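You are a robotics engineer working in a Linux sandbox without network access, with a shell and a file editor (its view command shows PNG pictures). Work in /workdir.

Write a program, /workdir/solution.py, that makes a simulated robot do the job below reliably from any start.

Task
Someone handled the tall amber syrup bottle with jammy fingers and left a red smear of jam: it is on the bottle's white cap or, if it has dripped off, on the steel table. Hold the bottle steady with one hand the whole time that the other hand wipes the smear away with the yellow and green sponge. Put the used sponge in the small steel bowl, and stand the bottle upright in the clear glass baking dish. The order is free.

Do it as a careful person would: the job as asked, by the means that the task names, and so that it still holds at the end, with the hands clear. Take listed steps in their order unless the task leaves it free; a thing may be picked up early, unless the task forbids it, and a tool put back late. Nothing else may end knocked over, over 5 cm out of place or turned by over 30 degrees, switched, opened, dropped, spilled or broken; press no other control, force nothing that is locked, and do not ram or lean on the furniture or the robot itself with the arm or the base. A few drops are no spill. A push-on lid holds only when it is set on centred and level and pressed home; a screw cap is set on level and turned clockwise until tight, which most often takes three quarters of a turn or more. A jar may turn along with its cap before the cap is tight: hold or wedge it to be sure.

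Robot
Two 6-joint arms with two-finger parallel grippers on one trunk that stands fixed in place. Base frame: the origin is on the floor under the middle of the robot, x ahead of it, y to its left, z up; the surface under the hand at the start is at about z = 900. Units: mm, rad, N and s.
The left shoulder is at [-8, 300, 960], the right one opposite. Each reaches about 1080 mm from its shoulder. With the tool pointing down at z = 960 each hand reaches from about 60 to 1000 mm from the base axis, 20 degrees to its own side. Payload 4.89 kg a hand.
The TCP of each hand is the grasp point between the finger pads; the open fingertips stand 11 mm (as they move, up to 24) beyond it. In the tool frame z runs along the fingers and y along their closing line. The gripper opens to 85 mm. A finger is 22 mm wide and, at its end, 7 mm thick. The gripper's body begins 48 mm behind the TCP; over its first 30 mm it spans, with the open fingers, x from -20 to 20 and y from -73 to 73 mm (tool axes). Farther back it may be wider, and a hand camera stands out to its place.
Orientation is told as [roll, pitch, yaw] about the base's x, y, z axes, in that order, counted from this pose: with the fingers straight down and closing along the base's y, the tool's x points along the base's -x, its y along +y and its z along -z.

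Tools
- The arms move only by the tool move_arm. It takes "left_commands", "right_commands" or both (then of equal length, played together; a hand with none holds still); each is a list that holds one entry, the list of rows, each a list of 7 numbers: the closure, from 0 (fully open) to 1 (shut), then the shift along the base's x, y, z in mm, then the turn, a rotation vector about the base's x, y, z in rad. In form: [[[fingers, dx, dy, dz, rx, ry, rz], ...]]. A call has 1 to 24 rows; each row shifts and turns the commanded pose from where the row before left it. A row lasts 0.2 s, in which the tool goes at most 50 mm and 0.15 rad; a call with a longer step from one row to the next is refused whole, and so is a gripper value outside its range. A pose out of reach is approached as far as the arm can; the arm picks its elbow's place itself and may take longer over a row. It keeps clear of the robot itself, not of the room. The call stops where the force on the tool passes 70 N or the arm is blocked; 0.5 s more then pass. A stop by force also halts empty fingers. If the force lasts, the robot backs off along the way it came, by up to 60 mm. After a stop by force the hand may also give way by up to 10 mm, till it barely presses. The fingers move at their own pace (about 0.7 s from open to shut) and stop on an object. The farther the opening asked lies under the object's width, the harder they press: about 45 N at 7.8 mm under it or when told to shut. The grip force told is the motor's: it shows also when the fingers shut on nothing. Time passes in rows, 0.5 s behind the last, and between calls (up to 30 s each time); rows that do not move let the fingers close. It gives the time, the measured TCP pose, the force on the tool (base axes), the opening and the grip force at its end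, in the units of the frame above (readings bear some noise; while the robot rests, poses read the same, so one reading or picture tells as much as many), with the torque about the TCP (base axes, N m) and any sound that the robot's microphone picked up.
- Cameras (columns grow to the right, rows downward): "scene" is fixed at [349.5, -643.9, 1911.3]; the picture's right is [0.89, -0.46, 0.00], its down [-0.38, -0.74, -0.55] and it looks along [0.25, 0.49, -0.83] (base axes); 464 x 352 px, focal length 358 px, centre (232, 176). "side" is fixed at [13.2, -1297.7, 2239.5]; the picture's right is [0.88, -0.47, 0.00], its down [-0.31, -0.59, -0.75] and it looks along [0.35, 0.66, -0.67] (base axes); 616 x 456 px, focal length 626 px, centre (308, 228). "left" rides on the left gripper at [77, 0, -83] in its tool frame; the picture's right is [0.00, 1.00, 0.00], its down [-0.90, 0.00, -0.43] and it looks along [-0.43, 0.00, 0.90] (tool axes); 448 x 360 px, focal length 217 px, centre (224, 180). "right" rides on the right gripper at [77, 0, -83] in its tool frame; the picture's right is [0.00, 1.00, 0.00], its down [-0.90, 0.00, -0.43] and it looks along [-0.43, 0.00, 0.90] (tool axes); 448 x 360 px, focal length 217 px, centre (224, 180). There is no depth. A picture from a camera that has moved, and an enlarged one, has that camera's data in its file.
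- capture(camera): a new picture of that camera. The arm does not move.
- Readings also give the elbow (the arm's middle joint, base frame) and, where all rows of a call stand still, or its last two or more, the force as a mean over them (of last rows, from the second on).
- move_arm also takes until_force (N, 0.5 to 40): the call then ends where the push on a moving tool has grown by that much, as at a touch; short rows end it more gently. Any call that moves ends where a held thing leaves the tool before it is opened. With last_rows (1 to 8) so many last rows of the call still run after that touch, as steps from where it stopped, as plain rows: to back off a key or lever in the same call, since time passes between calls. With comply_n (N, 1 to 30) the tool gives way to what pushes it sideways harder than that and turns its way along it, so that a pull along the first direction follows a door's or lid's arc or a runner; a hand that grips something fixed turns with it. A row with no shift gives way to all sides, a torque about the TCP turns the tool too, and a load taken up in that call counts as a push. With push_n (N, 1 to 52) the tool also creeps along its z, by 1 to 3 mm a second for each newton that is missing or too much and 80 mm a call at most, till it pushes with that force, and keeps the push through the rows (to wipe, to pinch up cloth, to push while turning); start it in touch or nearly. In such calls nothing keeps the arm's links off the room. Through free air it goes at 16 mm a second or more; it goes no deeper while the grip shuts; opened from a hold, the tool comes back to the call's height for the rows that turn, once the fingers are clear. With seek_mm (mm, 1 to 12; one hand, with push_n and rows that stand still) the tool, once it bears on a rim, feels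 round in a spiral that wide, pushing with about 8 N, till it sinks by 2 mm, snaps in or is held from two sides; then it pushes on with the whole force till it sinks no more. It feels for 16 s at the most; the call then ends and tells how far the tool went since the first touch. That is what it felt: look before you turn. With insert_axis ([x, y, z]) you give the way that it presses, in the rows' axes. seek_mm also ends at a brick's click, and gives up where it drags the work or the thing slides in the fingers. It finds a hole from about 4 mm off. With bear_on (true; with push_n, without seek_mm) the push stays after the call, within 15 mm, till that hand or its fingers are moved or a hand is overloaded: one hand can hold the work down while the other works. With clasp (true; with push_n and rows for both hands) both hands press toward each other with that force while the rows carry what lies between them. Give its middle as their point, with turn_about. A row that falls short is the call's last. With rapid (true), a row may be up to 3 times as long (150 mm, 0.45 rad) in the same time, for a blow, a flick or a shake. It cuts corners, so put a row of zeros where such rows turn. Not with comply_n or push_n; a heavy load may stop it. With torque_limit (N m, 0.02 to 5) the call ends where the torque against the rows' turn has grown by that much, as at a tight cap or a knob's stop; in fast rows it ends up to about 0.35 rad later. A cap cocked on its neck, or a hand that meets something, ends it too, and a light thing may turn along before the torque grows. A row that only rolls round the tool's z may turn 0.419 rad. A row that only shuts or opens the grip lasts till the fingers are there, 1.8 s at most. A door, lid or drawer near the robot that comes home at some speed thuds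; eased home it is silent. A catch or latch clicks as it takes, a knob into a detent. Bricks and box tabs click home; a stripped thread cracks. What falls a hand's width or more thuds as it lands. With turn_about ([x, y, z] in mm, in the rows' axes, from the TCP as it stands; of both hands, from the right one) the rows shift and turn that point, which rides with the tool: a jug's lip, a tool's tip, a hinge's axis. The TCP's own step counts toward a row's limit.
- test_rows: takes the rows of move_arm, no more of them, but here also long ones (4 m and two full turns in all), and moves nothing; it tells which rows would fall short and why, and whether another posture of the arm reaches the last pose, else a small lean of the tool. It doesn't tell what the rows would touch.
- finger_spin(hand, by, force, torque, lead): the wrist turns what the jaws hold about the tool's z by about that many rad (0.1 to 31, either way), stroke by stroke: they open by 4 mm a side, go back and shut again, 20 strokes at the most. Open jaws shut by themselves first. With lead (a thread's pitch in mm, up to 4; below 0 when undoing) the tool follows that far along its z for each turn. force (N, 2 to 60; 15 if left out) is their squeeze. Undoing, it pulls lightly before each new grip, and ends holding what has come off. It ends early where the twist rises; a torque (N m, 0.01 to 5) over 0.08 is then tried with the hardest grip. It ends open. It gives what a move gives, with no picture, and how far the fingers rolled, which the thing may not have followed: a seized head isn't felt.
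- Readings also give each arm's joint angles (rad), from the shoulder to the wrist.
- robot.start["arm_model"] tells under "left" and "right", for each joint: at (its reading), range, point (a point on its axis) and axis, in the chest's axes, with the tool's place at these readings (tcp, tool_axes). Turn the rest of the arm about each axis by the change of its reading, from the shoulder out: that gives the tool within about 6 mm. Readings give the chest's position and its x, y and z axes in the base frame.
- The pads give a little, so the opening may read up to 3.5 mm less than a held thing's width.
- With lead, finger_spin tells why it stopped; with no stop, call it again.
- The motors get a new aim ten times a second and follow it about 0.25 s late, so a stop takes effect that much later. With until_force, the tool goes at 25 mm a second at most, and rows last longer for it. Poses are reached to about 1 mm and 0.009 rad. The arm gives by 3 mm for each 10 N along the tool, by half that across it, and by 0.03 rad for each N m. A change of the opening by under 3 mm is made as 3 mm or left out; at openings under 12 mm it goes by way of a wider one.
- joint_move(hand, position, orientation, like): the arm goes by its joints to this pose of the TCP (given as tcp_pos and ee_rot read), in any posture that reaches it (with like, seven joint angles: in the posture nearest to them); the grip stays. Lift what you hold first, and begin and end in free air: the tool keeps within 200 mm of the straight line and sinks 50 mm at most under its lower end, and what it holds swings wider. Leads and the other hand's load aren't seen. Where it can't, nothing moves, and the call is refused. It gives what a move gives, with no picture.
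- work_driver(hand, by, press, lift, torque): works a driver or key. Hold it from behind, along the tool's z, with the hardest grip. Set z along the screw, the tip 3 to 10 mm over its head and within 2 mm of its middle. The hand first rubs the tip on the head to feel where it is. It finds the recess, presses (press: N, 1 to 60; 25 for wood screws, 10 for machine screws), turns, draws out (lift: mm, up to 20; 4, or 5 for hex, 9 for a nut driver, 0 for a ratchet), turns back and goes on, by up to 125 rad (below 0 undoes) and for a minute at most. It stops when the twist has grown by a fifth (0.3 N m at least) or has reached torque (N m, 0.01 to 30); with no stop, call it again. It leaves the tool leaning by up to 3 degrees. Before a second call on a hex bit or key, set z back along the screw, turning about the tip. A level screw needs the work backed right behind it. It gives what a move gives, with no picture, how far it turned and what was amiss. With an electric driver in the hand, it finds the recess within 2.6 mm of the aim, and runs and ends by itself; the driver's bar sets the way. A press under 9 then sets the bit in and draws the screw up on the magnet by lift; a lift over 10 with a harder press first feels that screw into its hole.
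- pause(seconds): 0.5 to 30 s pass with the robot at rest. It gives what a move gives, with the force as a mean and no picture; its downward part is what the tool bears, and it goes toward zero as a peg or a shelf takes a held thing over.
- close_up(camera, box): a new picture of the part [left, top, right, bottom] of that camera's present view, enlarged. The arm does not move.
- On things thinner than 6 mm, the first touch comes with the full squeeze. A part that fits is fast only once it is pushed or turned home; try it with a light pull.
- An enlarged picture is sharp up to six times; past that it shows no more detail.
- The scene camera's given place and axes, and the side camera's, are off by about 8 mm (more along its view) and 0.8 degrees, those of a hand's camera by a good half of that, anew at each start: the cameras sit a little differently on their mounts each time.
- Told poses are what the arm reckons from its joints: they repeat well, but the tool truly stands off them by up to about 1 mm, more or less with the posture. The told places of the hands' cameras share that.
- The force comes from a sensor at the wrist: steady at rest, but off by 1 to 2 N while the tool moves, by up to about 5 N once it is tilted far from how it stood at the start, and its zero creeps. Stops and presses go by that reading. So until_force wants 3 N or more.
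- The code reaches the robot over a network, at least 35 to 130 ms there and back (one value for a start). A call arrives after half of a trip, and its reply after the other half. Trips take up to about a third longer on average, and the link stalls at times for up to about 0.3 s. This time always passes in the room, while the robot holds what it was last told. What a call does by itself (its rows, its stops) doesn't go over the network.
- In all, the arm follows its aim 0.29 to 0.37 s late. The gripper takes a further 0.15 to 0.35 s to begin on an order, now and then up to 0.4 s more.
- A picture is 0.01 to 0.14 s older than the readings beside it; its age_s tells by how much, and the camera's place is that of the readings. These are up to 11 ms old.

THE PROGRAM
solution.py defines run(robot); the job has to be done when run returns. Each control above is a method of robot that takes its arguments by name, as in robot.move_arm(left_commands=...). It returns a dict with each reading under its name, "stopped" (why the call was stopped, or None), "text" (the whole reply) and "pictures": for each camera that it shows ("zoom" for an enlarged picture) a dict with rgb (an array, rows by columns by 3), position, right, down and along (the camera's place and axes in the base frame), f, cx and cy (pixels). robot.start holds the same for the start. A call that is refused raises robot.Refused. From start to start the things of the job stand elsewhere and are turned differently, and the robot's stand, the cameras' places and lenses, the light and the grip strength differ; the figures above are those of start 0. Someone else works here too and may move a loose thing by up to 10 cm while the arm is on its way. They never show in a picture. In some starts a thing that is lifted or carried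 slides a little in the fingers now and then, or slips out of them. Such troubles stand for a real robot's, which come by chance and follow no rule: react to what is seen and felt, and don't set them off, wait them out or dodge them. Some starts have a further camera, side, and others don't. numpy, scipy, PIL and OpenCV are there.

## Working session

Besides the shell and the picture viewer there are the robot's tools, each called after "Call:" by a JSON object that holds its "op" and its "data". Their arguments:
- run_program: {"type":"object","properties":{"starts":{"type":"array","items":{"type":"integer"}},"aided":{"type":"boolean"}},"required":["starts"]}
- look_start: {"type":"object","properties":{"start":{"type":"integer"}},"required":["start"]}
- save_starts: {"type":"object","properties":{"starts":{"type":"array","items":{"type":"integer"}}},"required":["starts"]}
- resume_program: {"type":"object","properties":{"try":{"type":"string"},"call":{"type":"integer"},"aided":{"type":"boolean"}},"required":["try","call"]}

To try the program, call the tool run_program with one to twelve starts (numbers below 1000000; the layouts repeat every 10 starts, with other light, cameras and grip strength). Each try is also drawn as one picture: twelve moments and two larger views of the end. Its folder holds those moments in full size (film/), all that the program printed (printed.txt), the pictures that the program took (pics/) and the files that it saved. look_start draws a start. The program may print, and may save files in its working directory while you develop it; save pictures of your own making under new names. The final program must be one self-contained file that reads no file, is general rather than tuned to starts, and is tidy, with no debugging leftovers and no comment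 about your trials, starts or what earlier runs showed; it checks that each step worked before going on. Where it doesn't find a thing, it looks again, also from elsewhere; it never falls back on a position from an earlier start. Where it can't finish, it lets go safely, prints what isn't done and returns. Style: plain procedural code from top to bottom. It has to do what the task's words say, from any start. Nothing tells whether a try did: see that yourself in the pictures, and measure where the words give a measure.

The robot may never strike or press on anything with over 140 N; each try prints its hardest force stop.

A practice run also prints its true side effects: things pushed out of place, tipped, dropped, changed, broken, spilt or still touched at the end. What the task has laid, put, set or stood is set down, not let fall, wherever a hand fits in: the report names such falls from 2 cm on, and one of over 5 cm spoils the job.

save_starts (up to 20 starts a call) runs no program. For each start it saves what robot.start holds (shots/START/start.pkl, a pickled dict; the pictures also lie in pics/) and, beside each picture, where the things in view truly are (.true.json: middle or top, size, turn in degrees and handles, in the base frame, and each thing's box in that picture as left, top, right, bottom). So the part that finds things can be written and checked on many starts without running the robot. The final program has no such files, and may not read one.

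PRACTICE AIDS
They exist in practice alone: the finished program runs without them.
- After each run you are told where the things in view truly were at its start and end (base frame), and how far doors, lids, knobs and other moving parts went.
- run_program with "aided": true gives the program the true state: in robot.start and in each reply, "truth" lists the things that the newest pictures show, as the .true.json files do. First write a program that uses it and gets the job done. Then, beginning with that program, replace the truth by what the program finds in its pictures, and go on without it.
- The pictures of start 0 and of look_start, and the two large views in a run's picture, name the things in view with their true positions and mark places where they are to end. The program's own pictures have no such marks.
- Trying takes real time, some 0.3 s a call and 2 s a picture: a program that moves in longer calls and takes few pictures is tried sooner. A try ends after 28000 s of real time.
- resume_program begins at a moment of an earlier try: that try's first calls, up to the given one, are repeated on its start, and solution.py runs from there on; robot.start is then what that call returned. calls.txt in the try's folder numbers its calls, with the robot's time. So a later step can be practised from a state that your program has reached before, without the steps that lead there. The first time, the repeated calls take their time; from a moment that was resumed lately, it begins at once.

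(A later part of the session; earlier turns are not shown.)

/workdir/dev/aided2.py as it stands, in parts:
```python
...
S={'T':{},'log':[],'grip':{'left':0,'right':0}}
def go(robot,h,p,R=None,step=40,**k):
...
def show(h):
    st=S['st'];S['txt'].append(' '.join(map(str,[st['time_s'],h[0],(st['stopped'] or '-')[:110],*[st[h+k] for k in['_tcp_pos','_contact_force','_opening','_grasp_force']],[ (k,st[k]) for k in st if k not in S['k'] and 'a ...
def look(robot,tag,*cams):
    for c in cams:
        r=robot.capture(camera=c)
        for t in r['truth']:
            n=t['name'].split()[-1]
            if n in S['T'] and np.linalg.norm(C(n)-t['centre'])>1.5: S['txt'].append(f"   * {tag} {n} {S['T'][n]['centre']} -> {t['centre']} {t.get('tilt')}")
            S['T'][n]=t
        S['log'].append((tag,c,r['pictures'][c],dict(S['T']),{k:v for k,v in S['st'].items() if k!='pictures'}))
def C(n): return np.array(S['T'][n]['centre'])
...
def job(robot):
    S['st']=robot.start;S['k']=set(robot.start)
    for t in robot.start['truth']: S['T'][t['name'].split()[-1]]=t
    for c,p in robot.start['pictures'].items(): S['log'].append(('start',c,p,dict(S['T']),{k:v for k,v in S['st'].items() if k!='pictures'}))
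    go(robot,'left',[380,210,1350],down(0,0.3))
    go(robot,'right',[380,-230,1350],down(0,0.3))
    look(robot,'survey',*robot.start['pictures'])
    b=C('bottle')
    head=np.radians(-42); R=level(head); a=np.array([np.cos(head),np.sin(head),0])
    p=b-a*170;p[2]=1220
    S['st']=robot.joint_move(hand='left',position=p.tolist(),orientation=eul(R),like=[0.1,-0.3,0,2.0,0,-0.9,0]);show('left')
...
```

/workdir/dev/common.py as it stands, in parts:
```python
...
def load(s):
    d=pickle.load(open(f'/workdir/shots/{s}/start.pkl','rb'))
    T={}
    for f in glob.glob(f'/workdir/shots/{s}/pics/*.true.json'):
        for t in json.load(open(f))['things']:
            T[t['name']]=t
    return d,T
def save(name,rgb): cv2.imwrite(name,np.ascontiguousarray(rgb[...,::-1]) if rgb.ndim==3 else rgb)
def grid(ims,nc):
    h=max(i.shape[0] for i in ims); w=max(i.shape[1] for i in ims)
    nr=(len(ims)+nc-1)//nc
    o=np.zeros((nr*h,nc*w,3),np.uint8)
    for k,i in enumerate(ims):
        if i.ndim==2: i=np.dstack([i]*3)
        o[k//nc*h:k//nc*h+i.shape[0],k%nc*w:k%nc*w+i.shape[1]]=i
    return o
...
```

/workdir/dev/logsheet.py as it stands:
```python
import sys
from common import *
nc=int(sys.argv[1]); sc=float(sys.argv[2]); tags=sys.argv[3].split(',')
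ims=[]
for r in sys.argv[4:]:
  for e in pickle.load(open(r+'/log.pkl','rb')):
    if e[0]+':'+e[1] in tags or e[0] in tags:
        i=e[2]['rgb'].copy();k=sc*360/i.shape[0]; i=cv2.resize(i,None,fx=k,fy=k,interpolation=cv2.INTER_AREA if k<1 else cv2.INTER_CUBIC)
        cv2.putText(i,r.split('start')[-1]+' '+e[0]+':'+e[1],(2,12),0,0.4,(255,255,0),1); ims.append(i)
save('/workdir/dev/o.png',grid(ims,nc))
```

Call:
{"op": "run_program", "data": {"starts": [1,2,3,4,5,6,7,8,9,10], "aided": true}}

```text
start 1: the program ran to its end; ended at 105 s after 77 calls; force stops 0; side effects: none; picture: runs/006_start1/film.png
truly, at the start (base frame, mm): corn syrup bottle middle [555.0, -13.0, 1037.0], turned -40.0 degrees; bench sponge middle [649.0, -307.0, 916.0]; prep bowl middle [745.0, -158.0, 930.0], turned 173.0 degrees; glass baking dish middle [695.0, 266.0, 928.0], turned 178.0 degrees
truly, at the end (base frame, mm): corn syrup bottle middle [695.0, 266.0, 1040.0], turned -18.0 degrees; bench sponge middle [745.0, -158.0, 937.0]; prep bowl middle [745.0, -158.0, 930.0], turned 173.0 degrees; glass baking dish middle [695.0, 266.0, 928.0], turned 178.0 degrees; coffee filter pack middle [785.0, 535.0, 964.0], turned 0.0 degrees

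start 2: the program ran to its end; ended at 105 s after 77 calls; force stops 1, the hardest at 109 N; side effects: glass dish was pushed out of place; picture: runs/006_start2/film.png
truly, at the start (base frame, mm): corn syrup bottle middle [529.0, 8.0, 1037.0], turned 58.0 degrees; bench sponge middle [598.0, -391.0, 916.0]; prep bowl middle [744.0, -435.0, 930.0], turned -109.0 degrees; glass baking dish middle [746.0, 258.0, 928.0], turned -97.0 degrees
truly, at the end (base frame, mm): corn syrup bottle middle [797.0, 347.0, 1040.0], turned 77.0 degrees; bench sponge middle [744.0, -435.0, 937.0]; prep bowl middle [744.0, -435.0, 930.0], turned -109.0 degrees; glass baking dish middle [798.0, 328.0, 928.0], turned -96.0 degrees; coffee filter pack middle [792.0, 572.0, 964.0], turned 13.0 degrees

start 3: the program ran to its end; ended at 125 s after 84 calls; force stops 0; side effects: bench sponge was dropped, not set down; bench sponge was let fall 22 cm into its place; picture: runs/006_start3/film.png
truly, at the start (base frame, mm): corn syrup bottle middle [607.0, 4.0, 1037.0], turned -14.0 degrees; bench sponge middle [578.0, -264.0, 916.0]; prep bowl middle [849.0, -218.0, 930.0], turned -75.0 degrees; glass baking dish middle [733.0, 280.0, 928.0], turned -5.0 degrees
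truly, at the end (base frame, mm): corn syrup bottle middle [724.0, 279.0, 1040.0], turned -8.0 degrees; bench sponge middle [644.0, -114.0, 916.0]; prep bowl middle [849.0, -218.0, 930.0], turned -75.0 degrees; glass baking dish middle [733.0, 280.0, 928.0], turned -5.0 degrees; coffee filter pack middle [835.0, 535.0, 964.0], turned 0.0 degrees

start 4: the program ran to its end; ended at 111 s after 80 calls; force stops 0; side effects: bench sponge tipped; bench sponge was dropped, not set down; bench sponge was let fall 27 cm into its place; picture: runs/006_start4/film.png
truly, at the start (base frame, mm): corn syrup bottle middle [544.0, 35.0, 1037.0], turned -59.0 degrees; bench sponge middle [439.0, -115.0, 916.0]; prep bowl middle [731.0, -262.0, 930.0], turned -94.0 degrees; glass baking dish middle [677.0, 299.0, 928.0], turned 76.0 degrees
truly, at the end (base frame, mm): corn syrup bottle middle [669.0, 294.0, 1040.0], turned -69.0 degrees; bench sponge middle [571.0, -90.0, 932.0]; prep bowl middle [731.0, -262.0, 930.0], turned -94.0 degrees; glass baking dish middle [677.0, 299.0, 928.0], turned 76.0 degrees; coffee filter pack middle [785.0, 585.0, 964.0], turned 0.0 degrees

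start 5: the program ran to its end; ended at 112 s after 84 calls; force stops 0; side effects: bench sponge was dropped, not set down; bench sponge was let fall 23 cm into its place; picture: runs/006_start5/film.png
truly, at the start (base frame, mm): corn syrup bottle middle [537.0, -18.0, 1037.0], turned 57.0 degrees; bench sponge middle [804.0, -233.0, 916.0]; prep bowl middle [672.0, -480.0, 930.0], turned -47.0 degrees; glass baking dish middle [654.0, 249.0, 928.0], turned 156.0 degrees
truly, at the end (base frame, mm): corn syrup bottle middle [647.0, 234.0, 1040.0], turned 49.0 degrees; bench sponge middle [532.0, -161.0, 916.0]; prep bowl middle [672.0, -480.0, 930.0], turned -47.0 degrees; glass baking dish middle [654.0, 249.0, 928.0], turned 156.0 degrees; coffee filter pack middle [785.0, 535.0, 964.0], turned 0.0 degrees

start 6: the program ran to its end; ended at 104 s after 77 calls; force stops 0; side effects: none; picture: runs/006_start6/film.png
truly, at the start (base frame, mm): corn syrup bottle middle [489.0, -19.0, 1037.0], turned 142.0 degrees; bench sponge middle [345.0, -197.0, 916.0]; prep bowl middle [573.0, -303.0, 930.0], turned 114.0 degrees; glass baking dish middle [734.0, 223.0, 928.0], turned -101.0 degrees
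truly, at the end (base frame, mm): corn syrup bottle middle [733.0, 225.0, 1040.0], turned 162.0 degrees; bench sponge middle [573.0, -303.0, 937.0]; prep bowl middle [573.0, -303.0, 930.0], turned 114.0 degrees; glass baking dish middle [734.0, 223.0, 928.0], turned -101.0 degrees; coffee filter pack middle [735.0, 535.0, 964.0], turned 0.0 degrees

start 7: the program ran to its end; ended at 129 s after 84 calls; force stops 0; side effects: syrup jug tipped; bench sponge tipped; glass dish was pushed out of place; bench sponge was dropped, not set down; bench sponge was let fall 19 cm into its place; picture: runs/006_start7/film.png
truly, at the start (base frame, mm): corn syrup bottle middle [540.0, 50.0, 1037.0], turned -90.0 degrees; bench sponge middle [562.0, -88.0, 916.0]; prep bowl middle [766.0, -270.0, 930.0], turned 47.0 degrees; glass baking dish middle [764.0, 192.0, 928.0], turned -95.0 degrees
truly, at the end (base frame, mm): corn syrup bottle middle [650.0, 228.0, 979.0], turned -99.0 degrees; bench sponge middle [722.0, -160.0, 916.0]; prep bowl middle [766.0, -270.0, 930.0], turned 47.0 degrees; glass baking dish middle [814.0, 212.0, 928.0], turned -90.0 degrees; coffee filter pack middle [785.0, 585.0, 964.0], turned 0.0 degrees

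start 8: the program ran to its end; ended at 96 s after 77 calls; force stops 0; side effects: none; picture: runs/006_start8/film.png
truly, at the start (base frame, mm): corn syrup bottle middle [472.0, -5.0, 1037.0], turned 32.0 degrees; bench sponge middle [731.0, -153.0, 916.0]; prep bowl middle [798.0, -325.0, 930.0], turned -92.0 degrees; glass baking dish middle [615.0, 266.0, 928.0], turned -94.0 degrees
truly, at the end (base frame, mm): corn syrup bottle middle [616.0, 267.0, 1040.0], turned 53.0 degrees; bench sponge middle [798.0, -325.0, 936.0]; prep bowl middle [798.0, -325.0, 930.0], turned -92.0 degrees; glass baking dish middle [615.0, 266.0, 928.0], turned -94.0 degrees; coffee filter pack middle [735.0, 535.0, 964.0], turned 0.0 degrees

start 9: the program ran to its end; ended at 104 s after 77 calls; force stops 0; side effects: bench sponge tipped; bench sponge was dropped, not set down; pressed on steel table with the arm or base; bench sponge was let fall 5 cm into its place; picture: runs/006_start9/film.png
truly, at the start (base frame, mm): corn syrup bottle middle [478.0, -14.0, 1037.0], turned 34.0 degrees; bench sponge middle [490.0, -166.0, 916.0]; prep bowl middle [535.0, -495.0, 930.0], turned 49.0 degrees; glass baking dish middle [635.0, 232.0, 928.0], turned -158.0 degrees
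truly, at the end (base frame, mm): corn syrup bottle middle [636.0, 232.0, 1040.0], turned 52.0 degrees; bench sponge middle [535.0, -510.0, 944.0]; prep bowl middle [535.0, -495.0, 930.0], turned 49.0 degrees; glass baking dish middle [635.0, 232.0, 928.0], turned -158.0 degrees; coffee filter pack middle [735.0, 535.0, 964.0], turned 0.0 degrees

start 10: the program ran to its end; ended at 96 s after 77 calls; force stops 0; side effects: none; picture: runs/006_start10/film.png
truly, at the start (base frame, mm): corn syrup bottle middle [540.0, 0.0, 1037.0], turned -90.0 degrees; bench sponge middle [745.0, -285.0, 916.0]; prep bowl middle [528.0, -461.0, 930.0], turned 49.0 degrees; glass baking dish middle [789.0, 68.0, 928.0], turned 93.0 degrees
truly, at the end (base frame, mm): corn syrup bottle middle [790.0, 67.0, 1040.0], turned -77.0 degrees; bench sponge middle [528.0, -461.0, 937.0]; prep bowl middle [528.0, -461.0, 930.0], turned 49.0 degrees; glass baking dish middle [789.0, 68.0, 928.0], turned 93.0 degrees; coffee filter pack middle [785.0, 535.0, 964.0], turned 0.0 degrees
```

```bash
cd /workdir; cat > dev/lg.sh <<'E'
sed 's/ \[\]$//; s/the force on the tool changed by as much[^[]*/TOUCH /; s/stopped in row/row/; s/(left hand)://; s/(right hand)://' $1/log.txt | sed -E 's/([0-9]{3})\.[0-9]/\1/g; s/,//g' | cut -c1-${2:-170}
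E
echo == 2; sh dev/lg.sh runs/006_start2 | tail -18; echo == 3;  sh dev/lg.sh runs/006_start3 | sed -n 13,24p; echo == 4;  sh dev/lg.sh runs/006_start4 | sed -n 13,22p; echo == 5;  sh dev/lg.sh runs/006_start5 | sed -n 14,22p
```

```text
== 2
77.5 r - [743 -435 974] [0.3 -0.2 0.7] 40.1 7.3
79.9 r row 9  TOUCH [743 -434 950] [-0.2 -0.2 2.5] 40.1 7.6
82.1 r - [743 -434 950] [0.1 -0.4 0.2] 72.0 0.0
83.2 r - [744 -434 1014] [0.4 -0.1 0.0] 72.0 0.0
   * in_bowl sponge [744 -435 992] -> [744 -435 937] None
85.7 r - [469 -279 1015] [0.4 -0.2 0.4] 72.0 0.0
88.5 r - [441 -129 1350] [-0.3 -0.6 0.7] 72.0 0.0
91.2 l - [529 7.9 1144] [0.3 -2.6 -9.3] 78.0 37.3
   * lifted bottle [529 8.0 1037] -> [530 7.0 1085] 1
95.0 l - [744 252 1146] [-5.7 -19.7 -0.8] 84.5 38.0
   * over_dish bottle [530 7.0 1085] -> [726 212 1075] 37
   * over_dish dish [746 258 928] -> [798 328 928] 0
97.7 l row 4  the held thing left the tool; the commanded pose is now the measured one [799 335 1145] [-0.7 -1.7 2.7] 64.1 36.9
99.0 l row 3  the force on the tool passed its limit at 109 N (the readings are from after the [802 334 1145] [-1.1 -2.7 10.5] 64.8 38.1 [('stops so far' '1 the hardest a
100 l row 3  TOUCH [800 334 1145] [-0.2 -1.3 4.4] 64.8 37.7 [('stops so far' '1 the hardest at 109 N')]
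102 l - [800 334 1145] [-0.1 -2.1 3.7] 85.2 0.0 [('stops so far' '1 the hardest at 109 N')]
104 l - [677 377 1145] [0.2 -2.6 3.4] 85.2 0.1 [('stops so far' '1 the hardest at 109 N')]
   * end bottle [726 212 1075] -> [797 347 1040] 0
== 3
24.4 r - [577 -264 932] [0.3 0.5 5.4] 40.7 9.4
25.7 r - [577 -264 1012] [0.1 0.6 0.2] 40.0 7.4
   * sponge_held sponge [578 -264 916] -> [578 -264 991] None
27.1 r - [470 -264 1014] [0.2 0.1 -0.2] 40.0 7.1
30.3 r - [471 -246 1130] [0.0 0.0 -0.9] 40.0 7.5 [('right hand out of reach approached as far as the arm can' 'row 12 (row 12: joint 6 at its end (1 is at the shoulder); 
31.2 r - [472 -242 1131] [0.3 -0.4 -0.1] 40.0 7.0 [('right hand out of reach approached as far as the arm can' 'row 1 (row 1: joint 6 at its end (1 is at the shoulder); s
   * cap sponge [578 -264 991] -> [473 -243 1110] None
32.3 r - [473 -238 1132] [-0.2 -0.6 0.1] 40.0 7.2 [('right hand out of reach approached as far as the arm can' 'row 1 (row 1: joint 6 at its end (1 is at the shoulder); s
51.2 r row 8  TOUCH [582 -45.1 1178] [-0.8 -1.8 0.7] 40.0 6.6
56.6 r - [582 -46.0 1162] [-1.4 -3.7 4.1] 40.0 6.0
61.9 r - [581 -46.1 1159] [-2.3 -5.4 6.7] 40.0 6.0
67.3 r - [581 -47.0 1158] [-2.1 -5.6 5.9] 40.0 6.3
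== 4
24.5 r - [439 -115 932] [-0.1 0.4 5.4] 39.6 8.8
26.5 r - [438 -115 1012] [0.0 0.2 -0.2] 40.0 7.5
   * sponge_held sponge [439 -115 916] -> [438 -115 990] None
27.9 r - [438 -229 1014] [-0.4 0.5 0.4] 40.0 7.7
30.4 r - [451 -228 1113] [-0.1 -0.3 0.0] 40.0 7.3 [('right hand out of reach approached as far as the arm can' 'row 9 (row 9: joint 6 at its end (1 is at the shoulder); s
31.3 r - [452 -224 1115] [-0.7 -0.1 0.1] 40.0 7.3 [('right hand out of reach approached as far as the arm can' 'row 1 (row 1: joint 6 at its end (1 is at the shoulder); s
   * cap sponge [438 -115 990] -> [451 -225 1094] None
32.4 r - [453 -220 1116] [-0.2 0.1 0.1] 40.0 7.4 [('right hand out of reach approached as far as the arm can' 'row 1 (row 1: joint 6 at its end (1 is at the shoulder); sh
50.7 r row 6  TOUCH [529 -18.2 1177] [-1.0 -1.4 -0.2] 39.6 6.8
56.0 r - [529 -19.6 1160] [-0.4 -3.9 5.5] 39.6 6.1
== 5
25.4 r - [803 -232 1011] [0.2 0.1 -0.7] 40.0 7.3
   * sponge_held sponge [804 -233 916] -> [803 -233 990] None
27.9 r - [470 -232 1015] [0.5 -0.1 0.2] 40.0 7.8
30.9 r - [470 -231 1131] [-0.1 -0.5 -0.3] 40.0 7.5 [('right hand out of reach approached as far as the arm can' 'row 12 (row 12: joint 6 at its end (1 is at the shoulder)
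31.8 r - [470 -229 1132] [0.3 -0.4 -0.6] 40.0 7.5 [('right hand out of reach approached as far as the arm can' 'row 1 (row 1: joint 6 at its end (1 is at the shoulder); s
   * cap sponge [803 -233 990] -> [471 -230 1110] None
32.8 r - [471 -225 1133] [0.2 -0.8 -0.2] 40.0 7.1 [('right hand out of reach approached as far as the arm can' 'row 1 (row 1: joint 6 at its end (1 is at the shoulder); s
46.4 r row 11  TOUCH [522 -72.5 1173] [-0.1 -1.5 -0.2] 40.0 6.9
51.6 r - [522 -73.5 1159] [-0.5 -4.5 6.5] 39.5 6.3
```

```bash
cd /workdir; for s in 1 2 3 4 5 6 7 8 9 10; do echo == $s; sh dev/lg.sh runs/006_start$s 110| grep -B1 -E "\* (lifted|over_dish) bottle" | grep -v '^--'; sh dev/lg.sh runs/006_start$s | grep " l " | sed -n 7p; done; echo == 9; sh dev/lg.sh runs/006_start9 120 | sed -n 10,40p
```

```text
== 1
90.9 l - [554 -12.3 1145] [0.2 -0.4 -10.5] 79.2 43.9
   * lifted bottle [555 -13.0 1037] -> [555 -13.0 1122] 0
94.5 l - [695 265 1145] [-0.3 -0.6 -11.0] 79.2 43.3
   * over_dish bottle [555 -13.0 1122] -> [696 266 1122] 0
15.2 l - [554 -12.6 1060] [0.1 -0.5 2.2] 79.2 43.2
== 2
91.2 l - [529 7.9 1144] [0.3 -2.6 -9.3] 78.0 37.3
   * lifted bottle [529 8.0 1037] -> [530 7.0 1085] 1
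95.0 l - [744 252 1146] [-5.7 -19.7 -0.8] 84.5 38.0
   * over_dish bottle [530 7.0 1085] -> [726 212 1075] 37
15.3 l - [528 7.8 1059] [0.1 -2.4 2.6] 78.0 37.4
== 3
111 l - [607 4.5 1142] [1.2 -3.9 -13.8] 78.8 23.6 [('hardest press of base trunk or arm so far' '79 N') ('stop
   * lifted bottle [605 3.0 1039] -> [607 3.0 1121] 2
114 l - [733 280 1145] [1.8 -3.5 -14.2] 78.8 22.9 [('hardest press of base trunk or arm so far' '79 N') ('stop
   * over_dish bottle [607 3.0 1121] -> [734 279 1124] 2
15.0 l - [606 4.6 1060] [2.6 -2.1 -1.8] 78.4 23.7
== 4
97.3 l - [544 35.0 1144] [0.6 -0.5 -13.1] 80.3 41.6
   * lifted bottle [543 33.0 1040] -> [544 34.0 1124] 6
100 l - [677 298 1143] [1.8 -1.3 -13.0] 80.3 41.7
   * over_dish bottle [544 34.0 1124] -> [677 298 1124] 5
14.7 l - [544 35.1 1059] [-1.6 -1.7 0.0] 79.2 41.6
== 5
99.3 l - [537 -16.3 1143] [-5.6 1.8 -14.0] 80.5 31.6
   * lifted bottle [536 -18.0 1040] -> [536 -18.0 1125] 8
102 l - [652 248 1144] [-4.7 0.4 -12.2] 80.5 31.5
   * over_dish bottle [536 -18.0 1125] -> [653 248 1126] 7
13.9 l - [536 -18.0 1059] [-5.6 2.1 -1.3] 78.5 31.4
== 6
89.2 l - [489 -18.8 1144] [2.6 -0.3 -11.1] 78.8 29.2
   * lifted bottle [489 -19.0 1037] -> [489 -19.0 1122] 0
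92.9 l - [734 223 1143] [2.6 -0.1 -10.7] 78.8 28.8
   * over_dish bottle [489 -19.0 1122] -> [735 223 1121] 0
15.0 l - [489 -19.2 1059] [2.3 -0.4 1.8] 78.8 28.5
== 7
114 l row 5  the held thing left the tool; the commanded pose is now the measured one [538 48.9 1145] [-3.0 -3
   * lifted bottle [538 48.0 1041] -> [542 43.0 1038] 1
119 l - [762 192 1140] [-8.0 -3.8 -1.7] 50.4 28.7
   * over_dish bottle [542 43.0 1038] -> [706 199 1033] 34
16.0 l - [539 49.7 1059] [-1.6 -2.1 5.7] 78.8 28.9
== 8
84.1 l - [471 -5.5 1145] [-2.8 -2.7 -16.6] 79.2 36.3
   * lifted bottle [472 -5.0 1037] -> [472 -5.0 1122] 0
87.4 l - [616 266 1144] [-3.3 -1.8 -15.9] 79.2 36.0
   * over_dish bottle [472 -5.0 1122] -> [617 267 1121] 0
13.8 l - [471 -5.1 1060] [-3.7 -2.2 -2.9] 79.2 36.9
== 9
89.6 l - [479 -13.5 1144] [-0.2 2.7 -15.0] 78.8 23.6 [('hardest press of base trunk or arm so far' '151 N') ('
   * lifted bottle [478 -14.0 1037] -> [479 -14.0 1122] 0
93.2 l - [635 232 1145] [-1.1 2.7 -15.1] 78.8 23.6 [('hardest press of base trunk or arm so far' '151 N') ('st
   * over_dish bottle [479 -14.0 1122] -> [635 232 1123] 0
15.8 l - [478 -14.0 1059] [-0.3 2.3 -2.9] 78.8 23.7
== 10
83.1 l - [539 0.9 1145] [3.2 0.8 -11.6] 78.9 35.9
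   * lifted bottle [540 0.0 1037] -> [541 0.0 1123] 0
86.1 l - [789 67.7 1144] [3.3 0.4 -11.2] 78.3 35.5
   * over_dish bottle [541 0.0 1123] -> [790 67.0 1117] 0
13.6 l - [539 0.6 1060] [1.2 1.7 1.3] 78.9 36.3
== 9
20.1 r - [490 -165 1015] [0.1 -0.2 0.8] 85.2 0.0
21.3 r - [490 -165 1015] [0.4 -0.6 0.4] 85.2 0.0
22.9 r - [490 -165 929] [0.7 0.0 0.7] 85.2 0.1
24.9 r - [491 -165 931] [-0.8 0.1 6.3] 41.2 9.0
26.3 r - [489 -166 1013] [0.3 -0.2 0.1] 40.5 6.7
   * sponge_held sponge [490 -166 916] -> [489 -167 991] None
27.7 r - [469 -230 1014] [-0.2 0.1 0.5] 40.5 6.8
31.5 r - [469 -230 1245] [0.8 -0.8 0.6] 40.5 7.0
33.1 r - [477 -88.4 1244] [0.7 -0.3 0.0] 40.5 7.2
   * cap sponge [489 -167 991] -> [479 -88.0 1222] None
34.6 r - [478 -14.0 1225] [0.3 -0.8 0.1] 40.5 7.3
36.8 r row 8  TOUCH [477 -14.0 1211] [0.7 -0.4 2.6] 40.8 7.4
42.3 r - [478 -14.4 1206] [-0.1 -0.2 6.2] 41.2 8.5
47.7 r - [477 -14.5 1206] [0.9 -0.1 6.2] 41.2 8.8
53.1 r - [478 -15.0 1205] [0.7 -0.6 5.8] 41.2 9.0
58.5 r - [478 -14.9 1205] [0.8 -1.3 5.8] 41.2 8.5
64.0 r - [479 -15.5 1205] [2.2 -2.0 6.8] 41.2 9.1
65.0 r - [476 -12.8 1227] [0.7 -0.4 -0.2] 40.5 7.6
66.2 r - [478 -88.7 1245] [0.2 -0.2 0.3] 40.5 6.7
69.8 r - [469 -261 1245] [0.8 -0.8 0.4] 40.5 7.3
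   * bowl_hi sponge [479 -89.0 1224] -> [470 -261 1224] None
72.2 r - [470 -280 1014] [0.3 -0.5 0.9] 40.5 7.1
74.1 r row 6  the arm was blocked (upper arm on something outside); the commanded pose is now [520 -446 1016] [-0.1 -0.2
   * bowl sponge [470 -261 1224] -> [521 -447 994] None
75.3 r row 2  the arm was blocked (upper arm on something outside); the commanded pose is now [522 -451 1016] [0.8 -1.0 
76.4 r row 2  the arm was blocked (upper arm on something outside); the commanded pose is now [523 -453 1013] [0.9 -0.5 
77.5 r row 3  the arm was blocked (upper arm on something outside); the commanded pose is now [524 -452 1010] [0.7 0.1 0
79.5 r - [523 -452 1011] [0.5 0.0 -0.1] 72.5 0.0 [('the right upper arm leant on something up to 70 N' '') ('hardest pre
83.0 r row 2  the arm was blocked (upper arm on something outside); the commanded pose is now [524 -453 1013] [0.7 -0.5 
   * in_bowl sponge [521 -447 994] -> [535 -510 944] None
84.1 r row 2  the arm was blocked (upper arm on something outside); the commanded pose is now [524 -450 1013] [0.6 -0.6 
```

```bash
cd /workdir; grep -m1 "blocked" runs/006_start9/log.txt; grep -A1 -B2 -m1 "left the tool" runs/006_start7/log.txt | cut -c1-250;  grep " l .*left the tool" runs/006_start7/log.txt | cut -c1-350; grep -m1 "hardest press" runs/006_start3/log.txt | cut -c1-450; ls runs/006_start9/film; cd dev; python3 -c "
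from common import *
ims=[]
for s in [1,2,7]:
    for e in pickle.load(open(f'../runs/006_start{s}/log.pkl','rb')):
        if e[0]=='lifted': ims.append(e[2]['rgb'])
for e in pickle.load(open(f'../runs/006_start9/log.pkl','rb')):
    if e[0]=='bowl': print(e[4]['right_joint angles'])
f=sorted(glob.glob('../runs/006_start9/film/*'))
ims=[cv2.resize(i,(336,270),interpolation=cv2.INTER_AREA) for i in ims]
a=grid(ims[0::2]+ims[1::2],3);b=cv2.imread(f[8])[...,::-1];b=cv2.resize(b,(int(b.shape[1]*540/b.shape[0]),540))
save('o.png',np.hstack([a,b]))
"
```

```text
74.1 r stopped in row 6 (right hand): the arm was blocked (upper arm on something outside); the commanded pose is now [520.6, -446.9, 1016.0] [-0.1, -0.2, 0.5] 40.5 7.1 [('the right upper arm leant on something, up to 76 N', ''), ('hardest press of base, trunk or arm so far', '43 N'), ('stops so far', 1)]
76.7 r - [524.5, -7.3, 1157.3] [-0.3, -7.6, 7.0] 40.5 5.2 []
82.1 r - [525.0, -7.5, 1156.3] [1.2, -9.7, 7.9] 40.0 3.6 []
84.3 r stopped in row 3 (right hand): the held thing left the tool; the commanded pose is now the measured one [539.2, 49.6, 1228.7] [-0.7, -2.9, 3.5] 39.6 2.8 []
85.6 r stopped in row 2 (right hand): the held thing left the tool; the commanded pose is now the measured one [539.5, -24.5, 1243.6] [-0.5, -0.4, -0.4] 38.5 0.0 [('heard', 'thud')]
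114.5 l stopped in row 5 (left hand): the held thing left the tool; the commanded pose is now the measured one [538.5, 48.9, 1145.8] [-3.0, -3.3, 5.6] 62.0 28.8 []
99.6 r stopped in row 5 (right hand): the arm was blocked (hand on something outside); the commanded pose is now the  [662.0, -106.0, 1165.3] [-0.3, 0.6, 0.0] 40.0 3.8 [('the right wrist leant on something, up to 80 N', ''), ('hardest press of base, trunk or arm so far', '79 N'), ('stops so far', 1)]
00_0s.png
01_10s.png
02_21s.png
03_32s.png
04_42s.png
05_53s.png
06_64s.png
07_70s.png
08_83s.png
09_93s.png
10_99s.png
11_104s.png
[-0.356, -0.068, 0.0, 1.967, 1.899, 1.566, -0.36]
```

View /workdir/dev/o.png

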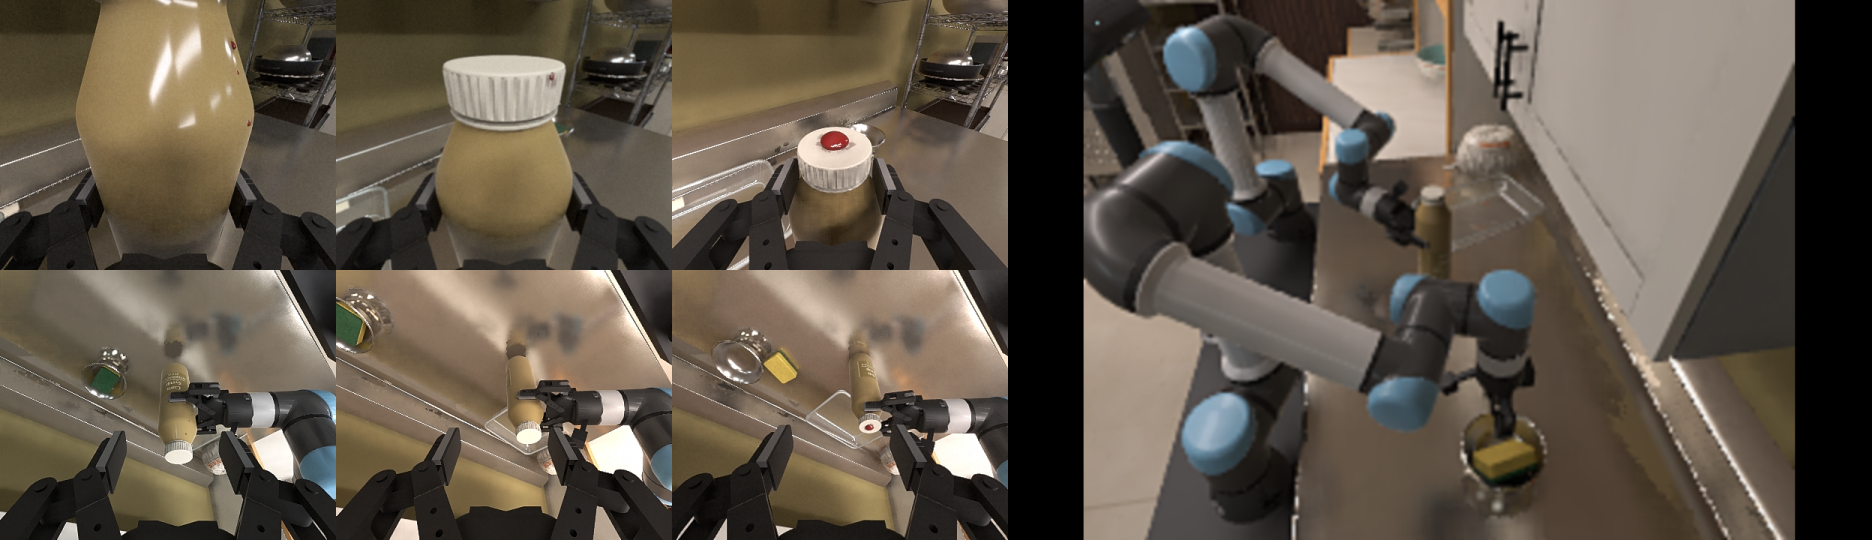

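```bash
cd /workdir; grep -h -E "\* (survey|bottle_[a-z]*|sponge|bowl_hi|bowl|dish|cap) (bottle|bowl|dish)|\* (survey|bottle_[a-z]*|sponge) sponge" runs/006_start{1,2,6,8,9,10}/log.txt; grep -E "\* (survey|bottle_[a-z]*|sponge) " runs/006_start{3,4,5,7}/log.txt; grep -m1 -B1 "\* cap" runs/006_start1/log.txt | cut -c1-80; sed -n 28,34p runs/006_start1/calls.txt | tr '\n' ';'
cat > dev/mkwipe.py <<'E'
import sys
s=open('/workdir/dev/aided2.py').read()
s=s[:s.index("    for t in robot.start['truth']")]+'''
    S['grip']={'left':1,'right':0.55};g=0.55
    look(robot,'x','right');b=C('bottle')
    def circles(r,turns,dz,n=7,**k):
        a=np.linspace(0,2*np.pi*turns,n*turns+1)
        P=np.vstack([[0,0],np.c_[r*np.cos(a),r*np.sin(a)],[0,0]]);D=np.diff(P,axis=0)
        S['st']=robot.move_arm(right_commands=[[[g,*d,dz/len(D),0,0,0] for d in D]],**k);show('right');return S['st']['stopped']
    def zoom(c,half):
        p=robot.capture(camera=c)['pictures'][c];d=np.r_[b[:2],1150]-p['position'];z=d@p['along']
        u,v=p['cx']+p['f']*d@p['right']/z,p['cy']+p['f']*d@p['down']/z;h=half*p['f']/z
        S['log'].append(('z',c,robot.close_up(camera=c,box=[max(0,u-h),max(0,v-h),u+h,v+h])['pictures']['zoom']))
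    def inspect(full=False):
        p=np.array(S['st']['right_tcp_pos'])
        go(robot,'right',[b[0],b[1],1240]);go(robot,'right',[b[0],b[1]-75,1260]);zoom('right',50)
        if full: look(robot,'z','left');zoom('scene',70);zoom('side',70)
        else: go(robot,'right',[b[0],b[1],1240]);go(robot,'right',p+[0,0,0],step=6)
'''+open(sys.argv[1]).read()
open('/workdir/solution.py','w').write(s)
E
cat > dev/w1.txt <<'E'
    zoom('right',50)
    go(robot,'right',[b[0],b[1],1240]);go(robot,'right',[b[0],b[1],1226],step=5)
    for k in range(5):
        circles(3,3,-3,until_force=3);inspect()
    for r in [3,4]:
        circles(r,3,0,push_n=5);inspect(r==4)
E
python3 dev/mkwipe.py dev/w1.txt
```

```text
34.4 r - [554.7, -87.6, 1244.5] [0.1, -0.2, -0.5] 39.7 7.3 []
   * cap sponge [648.0, -307.0, 990.0] -> [555.0, -88.0, 1222.0] None
28 28.4 s move_arm;29 32.7 s move_arm;30 34.4 s move_arm;31 34.7 s capture;32 34.8 s capture;33 36.0 s move_arm;34 38.1 s move_arm;
```

Call:
{"op": "resume_program", "data": {"try": "006_start1", "call": 30, "aided": true}}

```text
start 1: the program ran to its end; ended at 108 s after 57 calls; force stops 0; side effects: syrup jug is still touched; bench sponge is still touched; picture: runs/007_start1/film.png
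truly, at the start (base frame, mm): corn syrup bottle middle [555.0, -13.0, 1037.0], turned -40.0 degrees; bench sponge middle [649.0, -307.0, 916.0]; prep bowl middle [745.0, -158.0, 930.0], turned 173.0 degrees; glass baking dish middle [695.0, 266.0, 928.0], turned 178.0 degrees
truly, at the end (base frame, mm): corn syrup bottle middle [555.0, -13.0, 1037.0], turned -40.0 degrees; bench sponge middle [555.0, -89.0, 1238.0]; prep bowl middle [745.0, -158.0, 930.0], turned 173.0 degrees; glass baking dish middle [695.0, 266.0, 928.0], turned 178.0 degrees
```

```bash
cd /workdir/dev; R=$(ls -d ../runs/* | tail -1); sh lg.sh $R 100 | grep -v -E "12[456][0-9]\]|1239\]"; python3 logsheet.py 6 0.6 z $R
```

```text
37.5 r - [555 -13.6 1226] [0.5 -0.3 -0.3] 39.7 7.1
42.8 r - [555 -13.8 1224] [0.9 0.0 -0.5] 39.7 7.8
47.6 r - [556 -14.5 1224] [0.1 0.0 -0.6] 39.7 7.2
52.9 r - [555 -14.8 1222] [0.3 -0.1 -0.8] 39.7 7.2
57.7 r - [556 -14.1 1222] [0.1 0.6 -0.6] 39.7 7.0
63.1 r - [556 -14.6 1219] [-0.3 -0.4 -0.4] 39.7 7.5
68.1 r - [556 -15.0 1220] [-1.0 -0.2 0.0] 39.7 7.5
73.4 r - [557 -14.8 1218] [0.4 -0.1 -0.4] 39.7 6.8
78.4 r - [557 -14.8 1218] [0.2 -0.2 -0.3] 39.7 7.8
83.7 r - [557 -14.7 1215] [0.4 -0.2 -0.2] 39.7 6.8
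88.9 r - [556 -15.1 1215] [0.1 -0.4 -0.4] 39.7 7.0
94.2 r - [557 -14.7 1207] [0.4 -0.3 4.6] 40.0 8.8
95.2 r - [555 -13.0 1237] [0.5 -0.6 -0.8] 39.7 7.3
99.7 r - [557 -15.0 1209] [-0.1 0.1 4.1] 40.0 9.0
105 r - [557 -15.8 1206] [0.7 -0.5 4.8] 40.0 8.7
106 r - [554 -12.5 1237] [0.9 -0.2 -0.7] 39.7 7.3
   * z sponge [555 -88.0 1222] -> [555 -89.0 1238] None
```

View /workdir/dev/o.png

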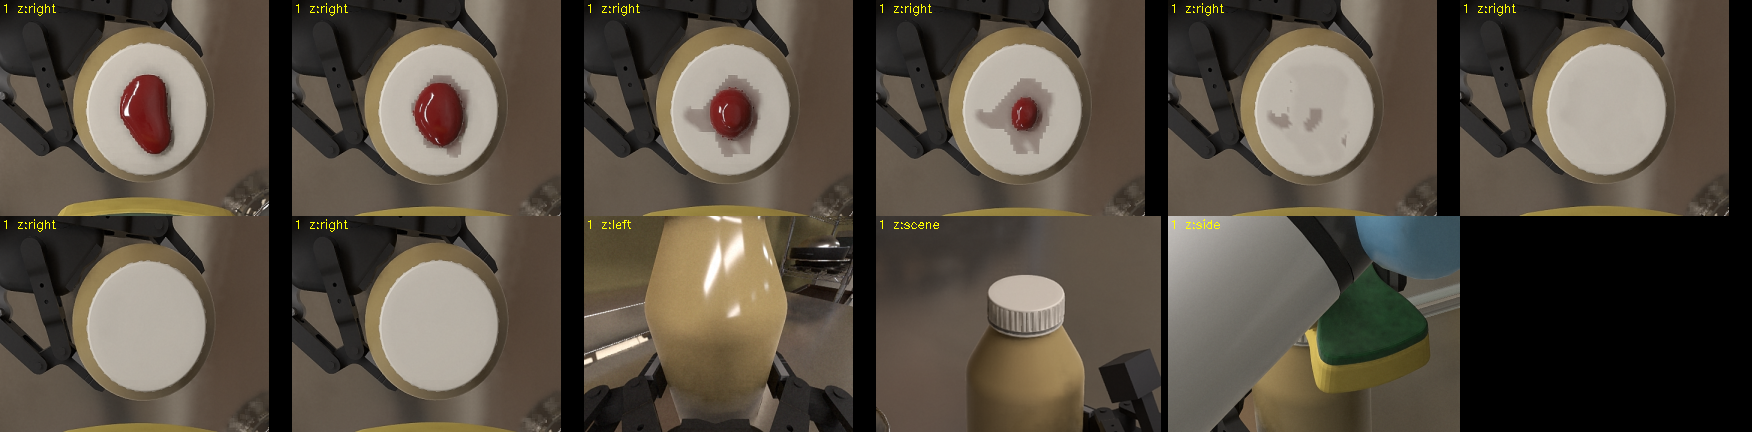

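```bash
cd /workdir/dev; cat > see.py <<'E'
import cv2
import numpy as np
from scipy import ndimage
from scipy.signal import fftconvolve
from scipy.spatial.transform import Rotation

TABLE = 900.0
UP = np.array([0.0, 0.0, 1.0])
TOOL_DOWN = np.diag([-1.0, 1.0, -1.0])

BOTTLE_R, BOTTLE_H, SHOULDER_H = 40.0, 275.0, 205.0
CAP_R, CAP_H = 25.0, 19.0
BOWL_R, BOWL_H = 70.0, 58.0
DISH_L, DISH_W, DISH_H = 320.0, 220.0, 55.0
SPONGE = (90.0, 60.0, 32.0)


def unit(angle):
    return np.stack([np.cos(angle), np.sin(angle)], -1)


def at(xy, z):
    xy = np.asarray(xy, float)[..., :2]
    return np.concatenate([xy, np.broadcast_to(z, xy.shape[:-1])[..., None]], -1)


def lattice(*axes):
    return np.stack(np.meshgrid(*axes, indexing="ij"), -1)


def project(pic, points):
    """Pixel indices (column, row) of base-frame points; far outside the picture for points behind the camera."""
    d = np.asarray(points) - pic["position"]
    depth = np.maximum(d @ pic["along"], 1e-3)
    return np.stack([pic["cx"] + pic["f"] * (d @ pic["right"]) / depth,
                     pic["cy"] + pic["f"] * (d @ pic["down"]) / depth], -1) - 0.5


def sample(image, pixels):
    """Values of a one-channel image at these pixels, 0 outside it."""
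    return ndimage.map_coordinates(image, [pixels[..., 1], pixels[..., 0]], order=1)


def edge_field(rgb, spread):
    """Edges as complex numbers: twice the gradient's angle, with a length that tends to 1 with contrast."""
    image = cv2.GaussianBlur(np.log(rgb.astype(np.float32) + 20), (0, 0), 0.8)
    slope = cv2.Sobel(image, -1, 1, 0, scale=1 / 8) + 1j * cv2.Sobel(image, -1, 0, 1, scale=1 / 8)
    return (ndimage.gaussian_filter((slope ** 2).mean(2), spread),
            ndimage.gaussian_filter((abs(slope) ** 2).mean(2), spread))


def broad_edges(rgb, spread):
    doubled, energy = edge_field(rgb, spread)
    return doubled / (energy + 0.015 ** 2)


def sharp_edges(rgb):
    doubled, energy = edge_field(rgb, 0.5)
    return doubled / (ndimage.maximum_filter(energy, 5) + 0.01 ** 2)


def outline_score(pic, edges, points, tangents):
    """How well outlines (points along the last but one axis) lie on the picture's edges, at most 1."""
    pixels = project(pic, points)
    step = project(pic, points + tangents) - pixels
    return -(sample(edges, pixels) * np.exp(-2j * np.arctan2(step[..., 1], step[..., 0]))).real.mean(-1)


def climb(score, start, reach, steps):
    """Best point of a score near start: a lattice over the whole reach, then ever finer ones."""
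    best, reach = np.array(start, float), np.array(reach, float)
    for count in (steps, 7, 7):
        tries = best + lattice(*[np.linspace(-r, r, count) for r in reach]).reshape(-1, len(best))
        values = score(tries)
        best, reach = tries[values.argmax()], reach * 2 / (count - 1)
    return best, values.max()


def bottle_outline(pic, places):
    """Cap rim and the sides of cap and body as this camera would see a bottle standing at each place."""
    places = places[:, None, :]
    around = np.linspace(0, 2 * np.pi, 20, endpoint=False)
    heights = np.tile(np.r_[np.linspace(30, SHOULDER_H - 5, 18), BOTTLE_H - np.linspace(3, CAP_H - 3, 4)], 2)
    radii = np.where(heights < SHOULDER_H, BOTTLE_R, CAP_R)
    away = pic["position"][:2] - places
    graze = np.arccos(np.minimum(radii / np.linalg.norm(away, axis=-1), 1)) * np.repeat([-1, 1], len(radii) // 2)
    sides = places + radii[:, None] * unit(np.arctan2(away[..., 1], away[..., 0]) + graze)
    points = np.concatenate([at(places + CAP_R * unit(around), TABLE + BOTTLE_H), at(sides, TABLE + heights)], 1)
    return points, np.vstack([at(unit(around + np.pi / 2), 0), np.tile(UP, (len(radii), 1))])
E
cat > t1.py <<'E'
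from common import *
from see import *
import see
def rot(st,h): return Rotation.from_euler('xyz',st[h+'_ee_rot']).as_matrix()@TOOL_DOWN
ims=[]
for s in [1,8]:
  for e in pickle.load(open(f'../runs/006_start{s}/log.pkl','rb')):
    if e[0]=='bottle_lo':
        p=e[2];st=e[4];R=rot(st,'left');t=np.array(st['left_tcp_pos'])
        print(R.T@(p['position']-t),R.T@p['along'])
        k=3;im=cv2.resize(((p['rgb']/255.)**0.6*255).astype(np.uint8),None,fx=k,fy=k,interpolation=cv2.INTER_CUBIC)
        for sy in (-1,1):
            for P in [[11,42.5,11],[11,49.5,11],[-11,42.5,11],[-11,42.5,-26],[11,42.5,-26],[11,49.5,-26]]:
                uv=project(p,t+R@(np.array(P)*[1,sy,1]));cv2.circle(im,tuple(((uv+.5)*k).astype(int)),2,(255,0,0),-1)
        pts,_=bottle_outline(p,np.array([e[3]['bottle']['centre'][:2]]))
        for uv in project(p,pts[0]): cv2.circle(im,tuple(((uv+.5)*k).astype(int)),2,(0,0,255),-1)
        ims.append(im[:900,80*k:370*k])
save('o.png',cv2.resize(grid(ims,2),None,fx=.8,fy=.8,interpolation=cv2.INTER_AREA))
E
python3 t1.py
```

```text
[ 77.33285293  -0.80585772 -82.08154757] [-0.43003704  0.00145286  0.90280654]
[ 76.76253296  -1.04117915 -83.40958866] [-0.43088454  0.00192428  0.90245569]
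```

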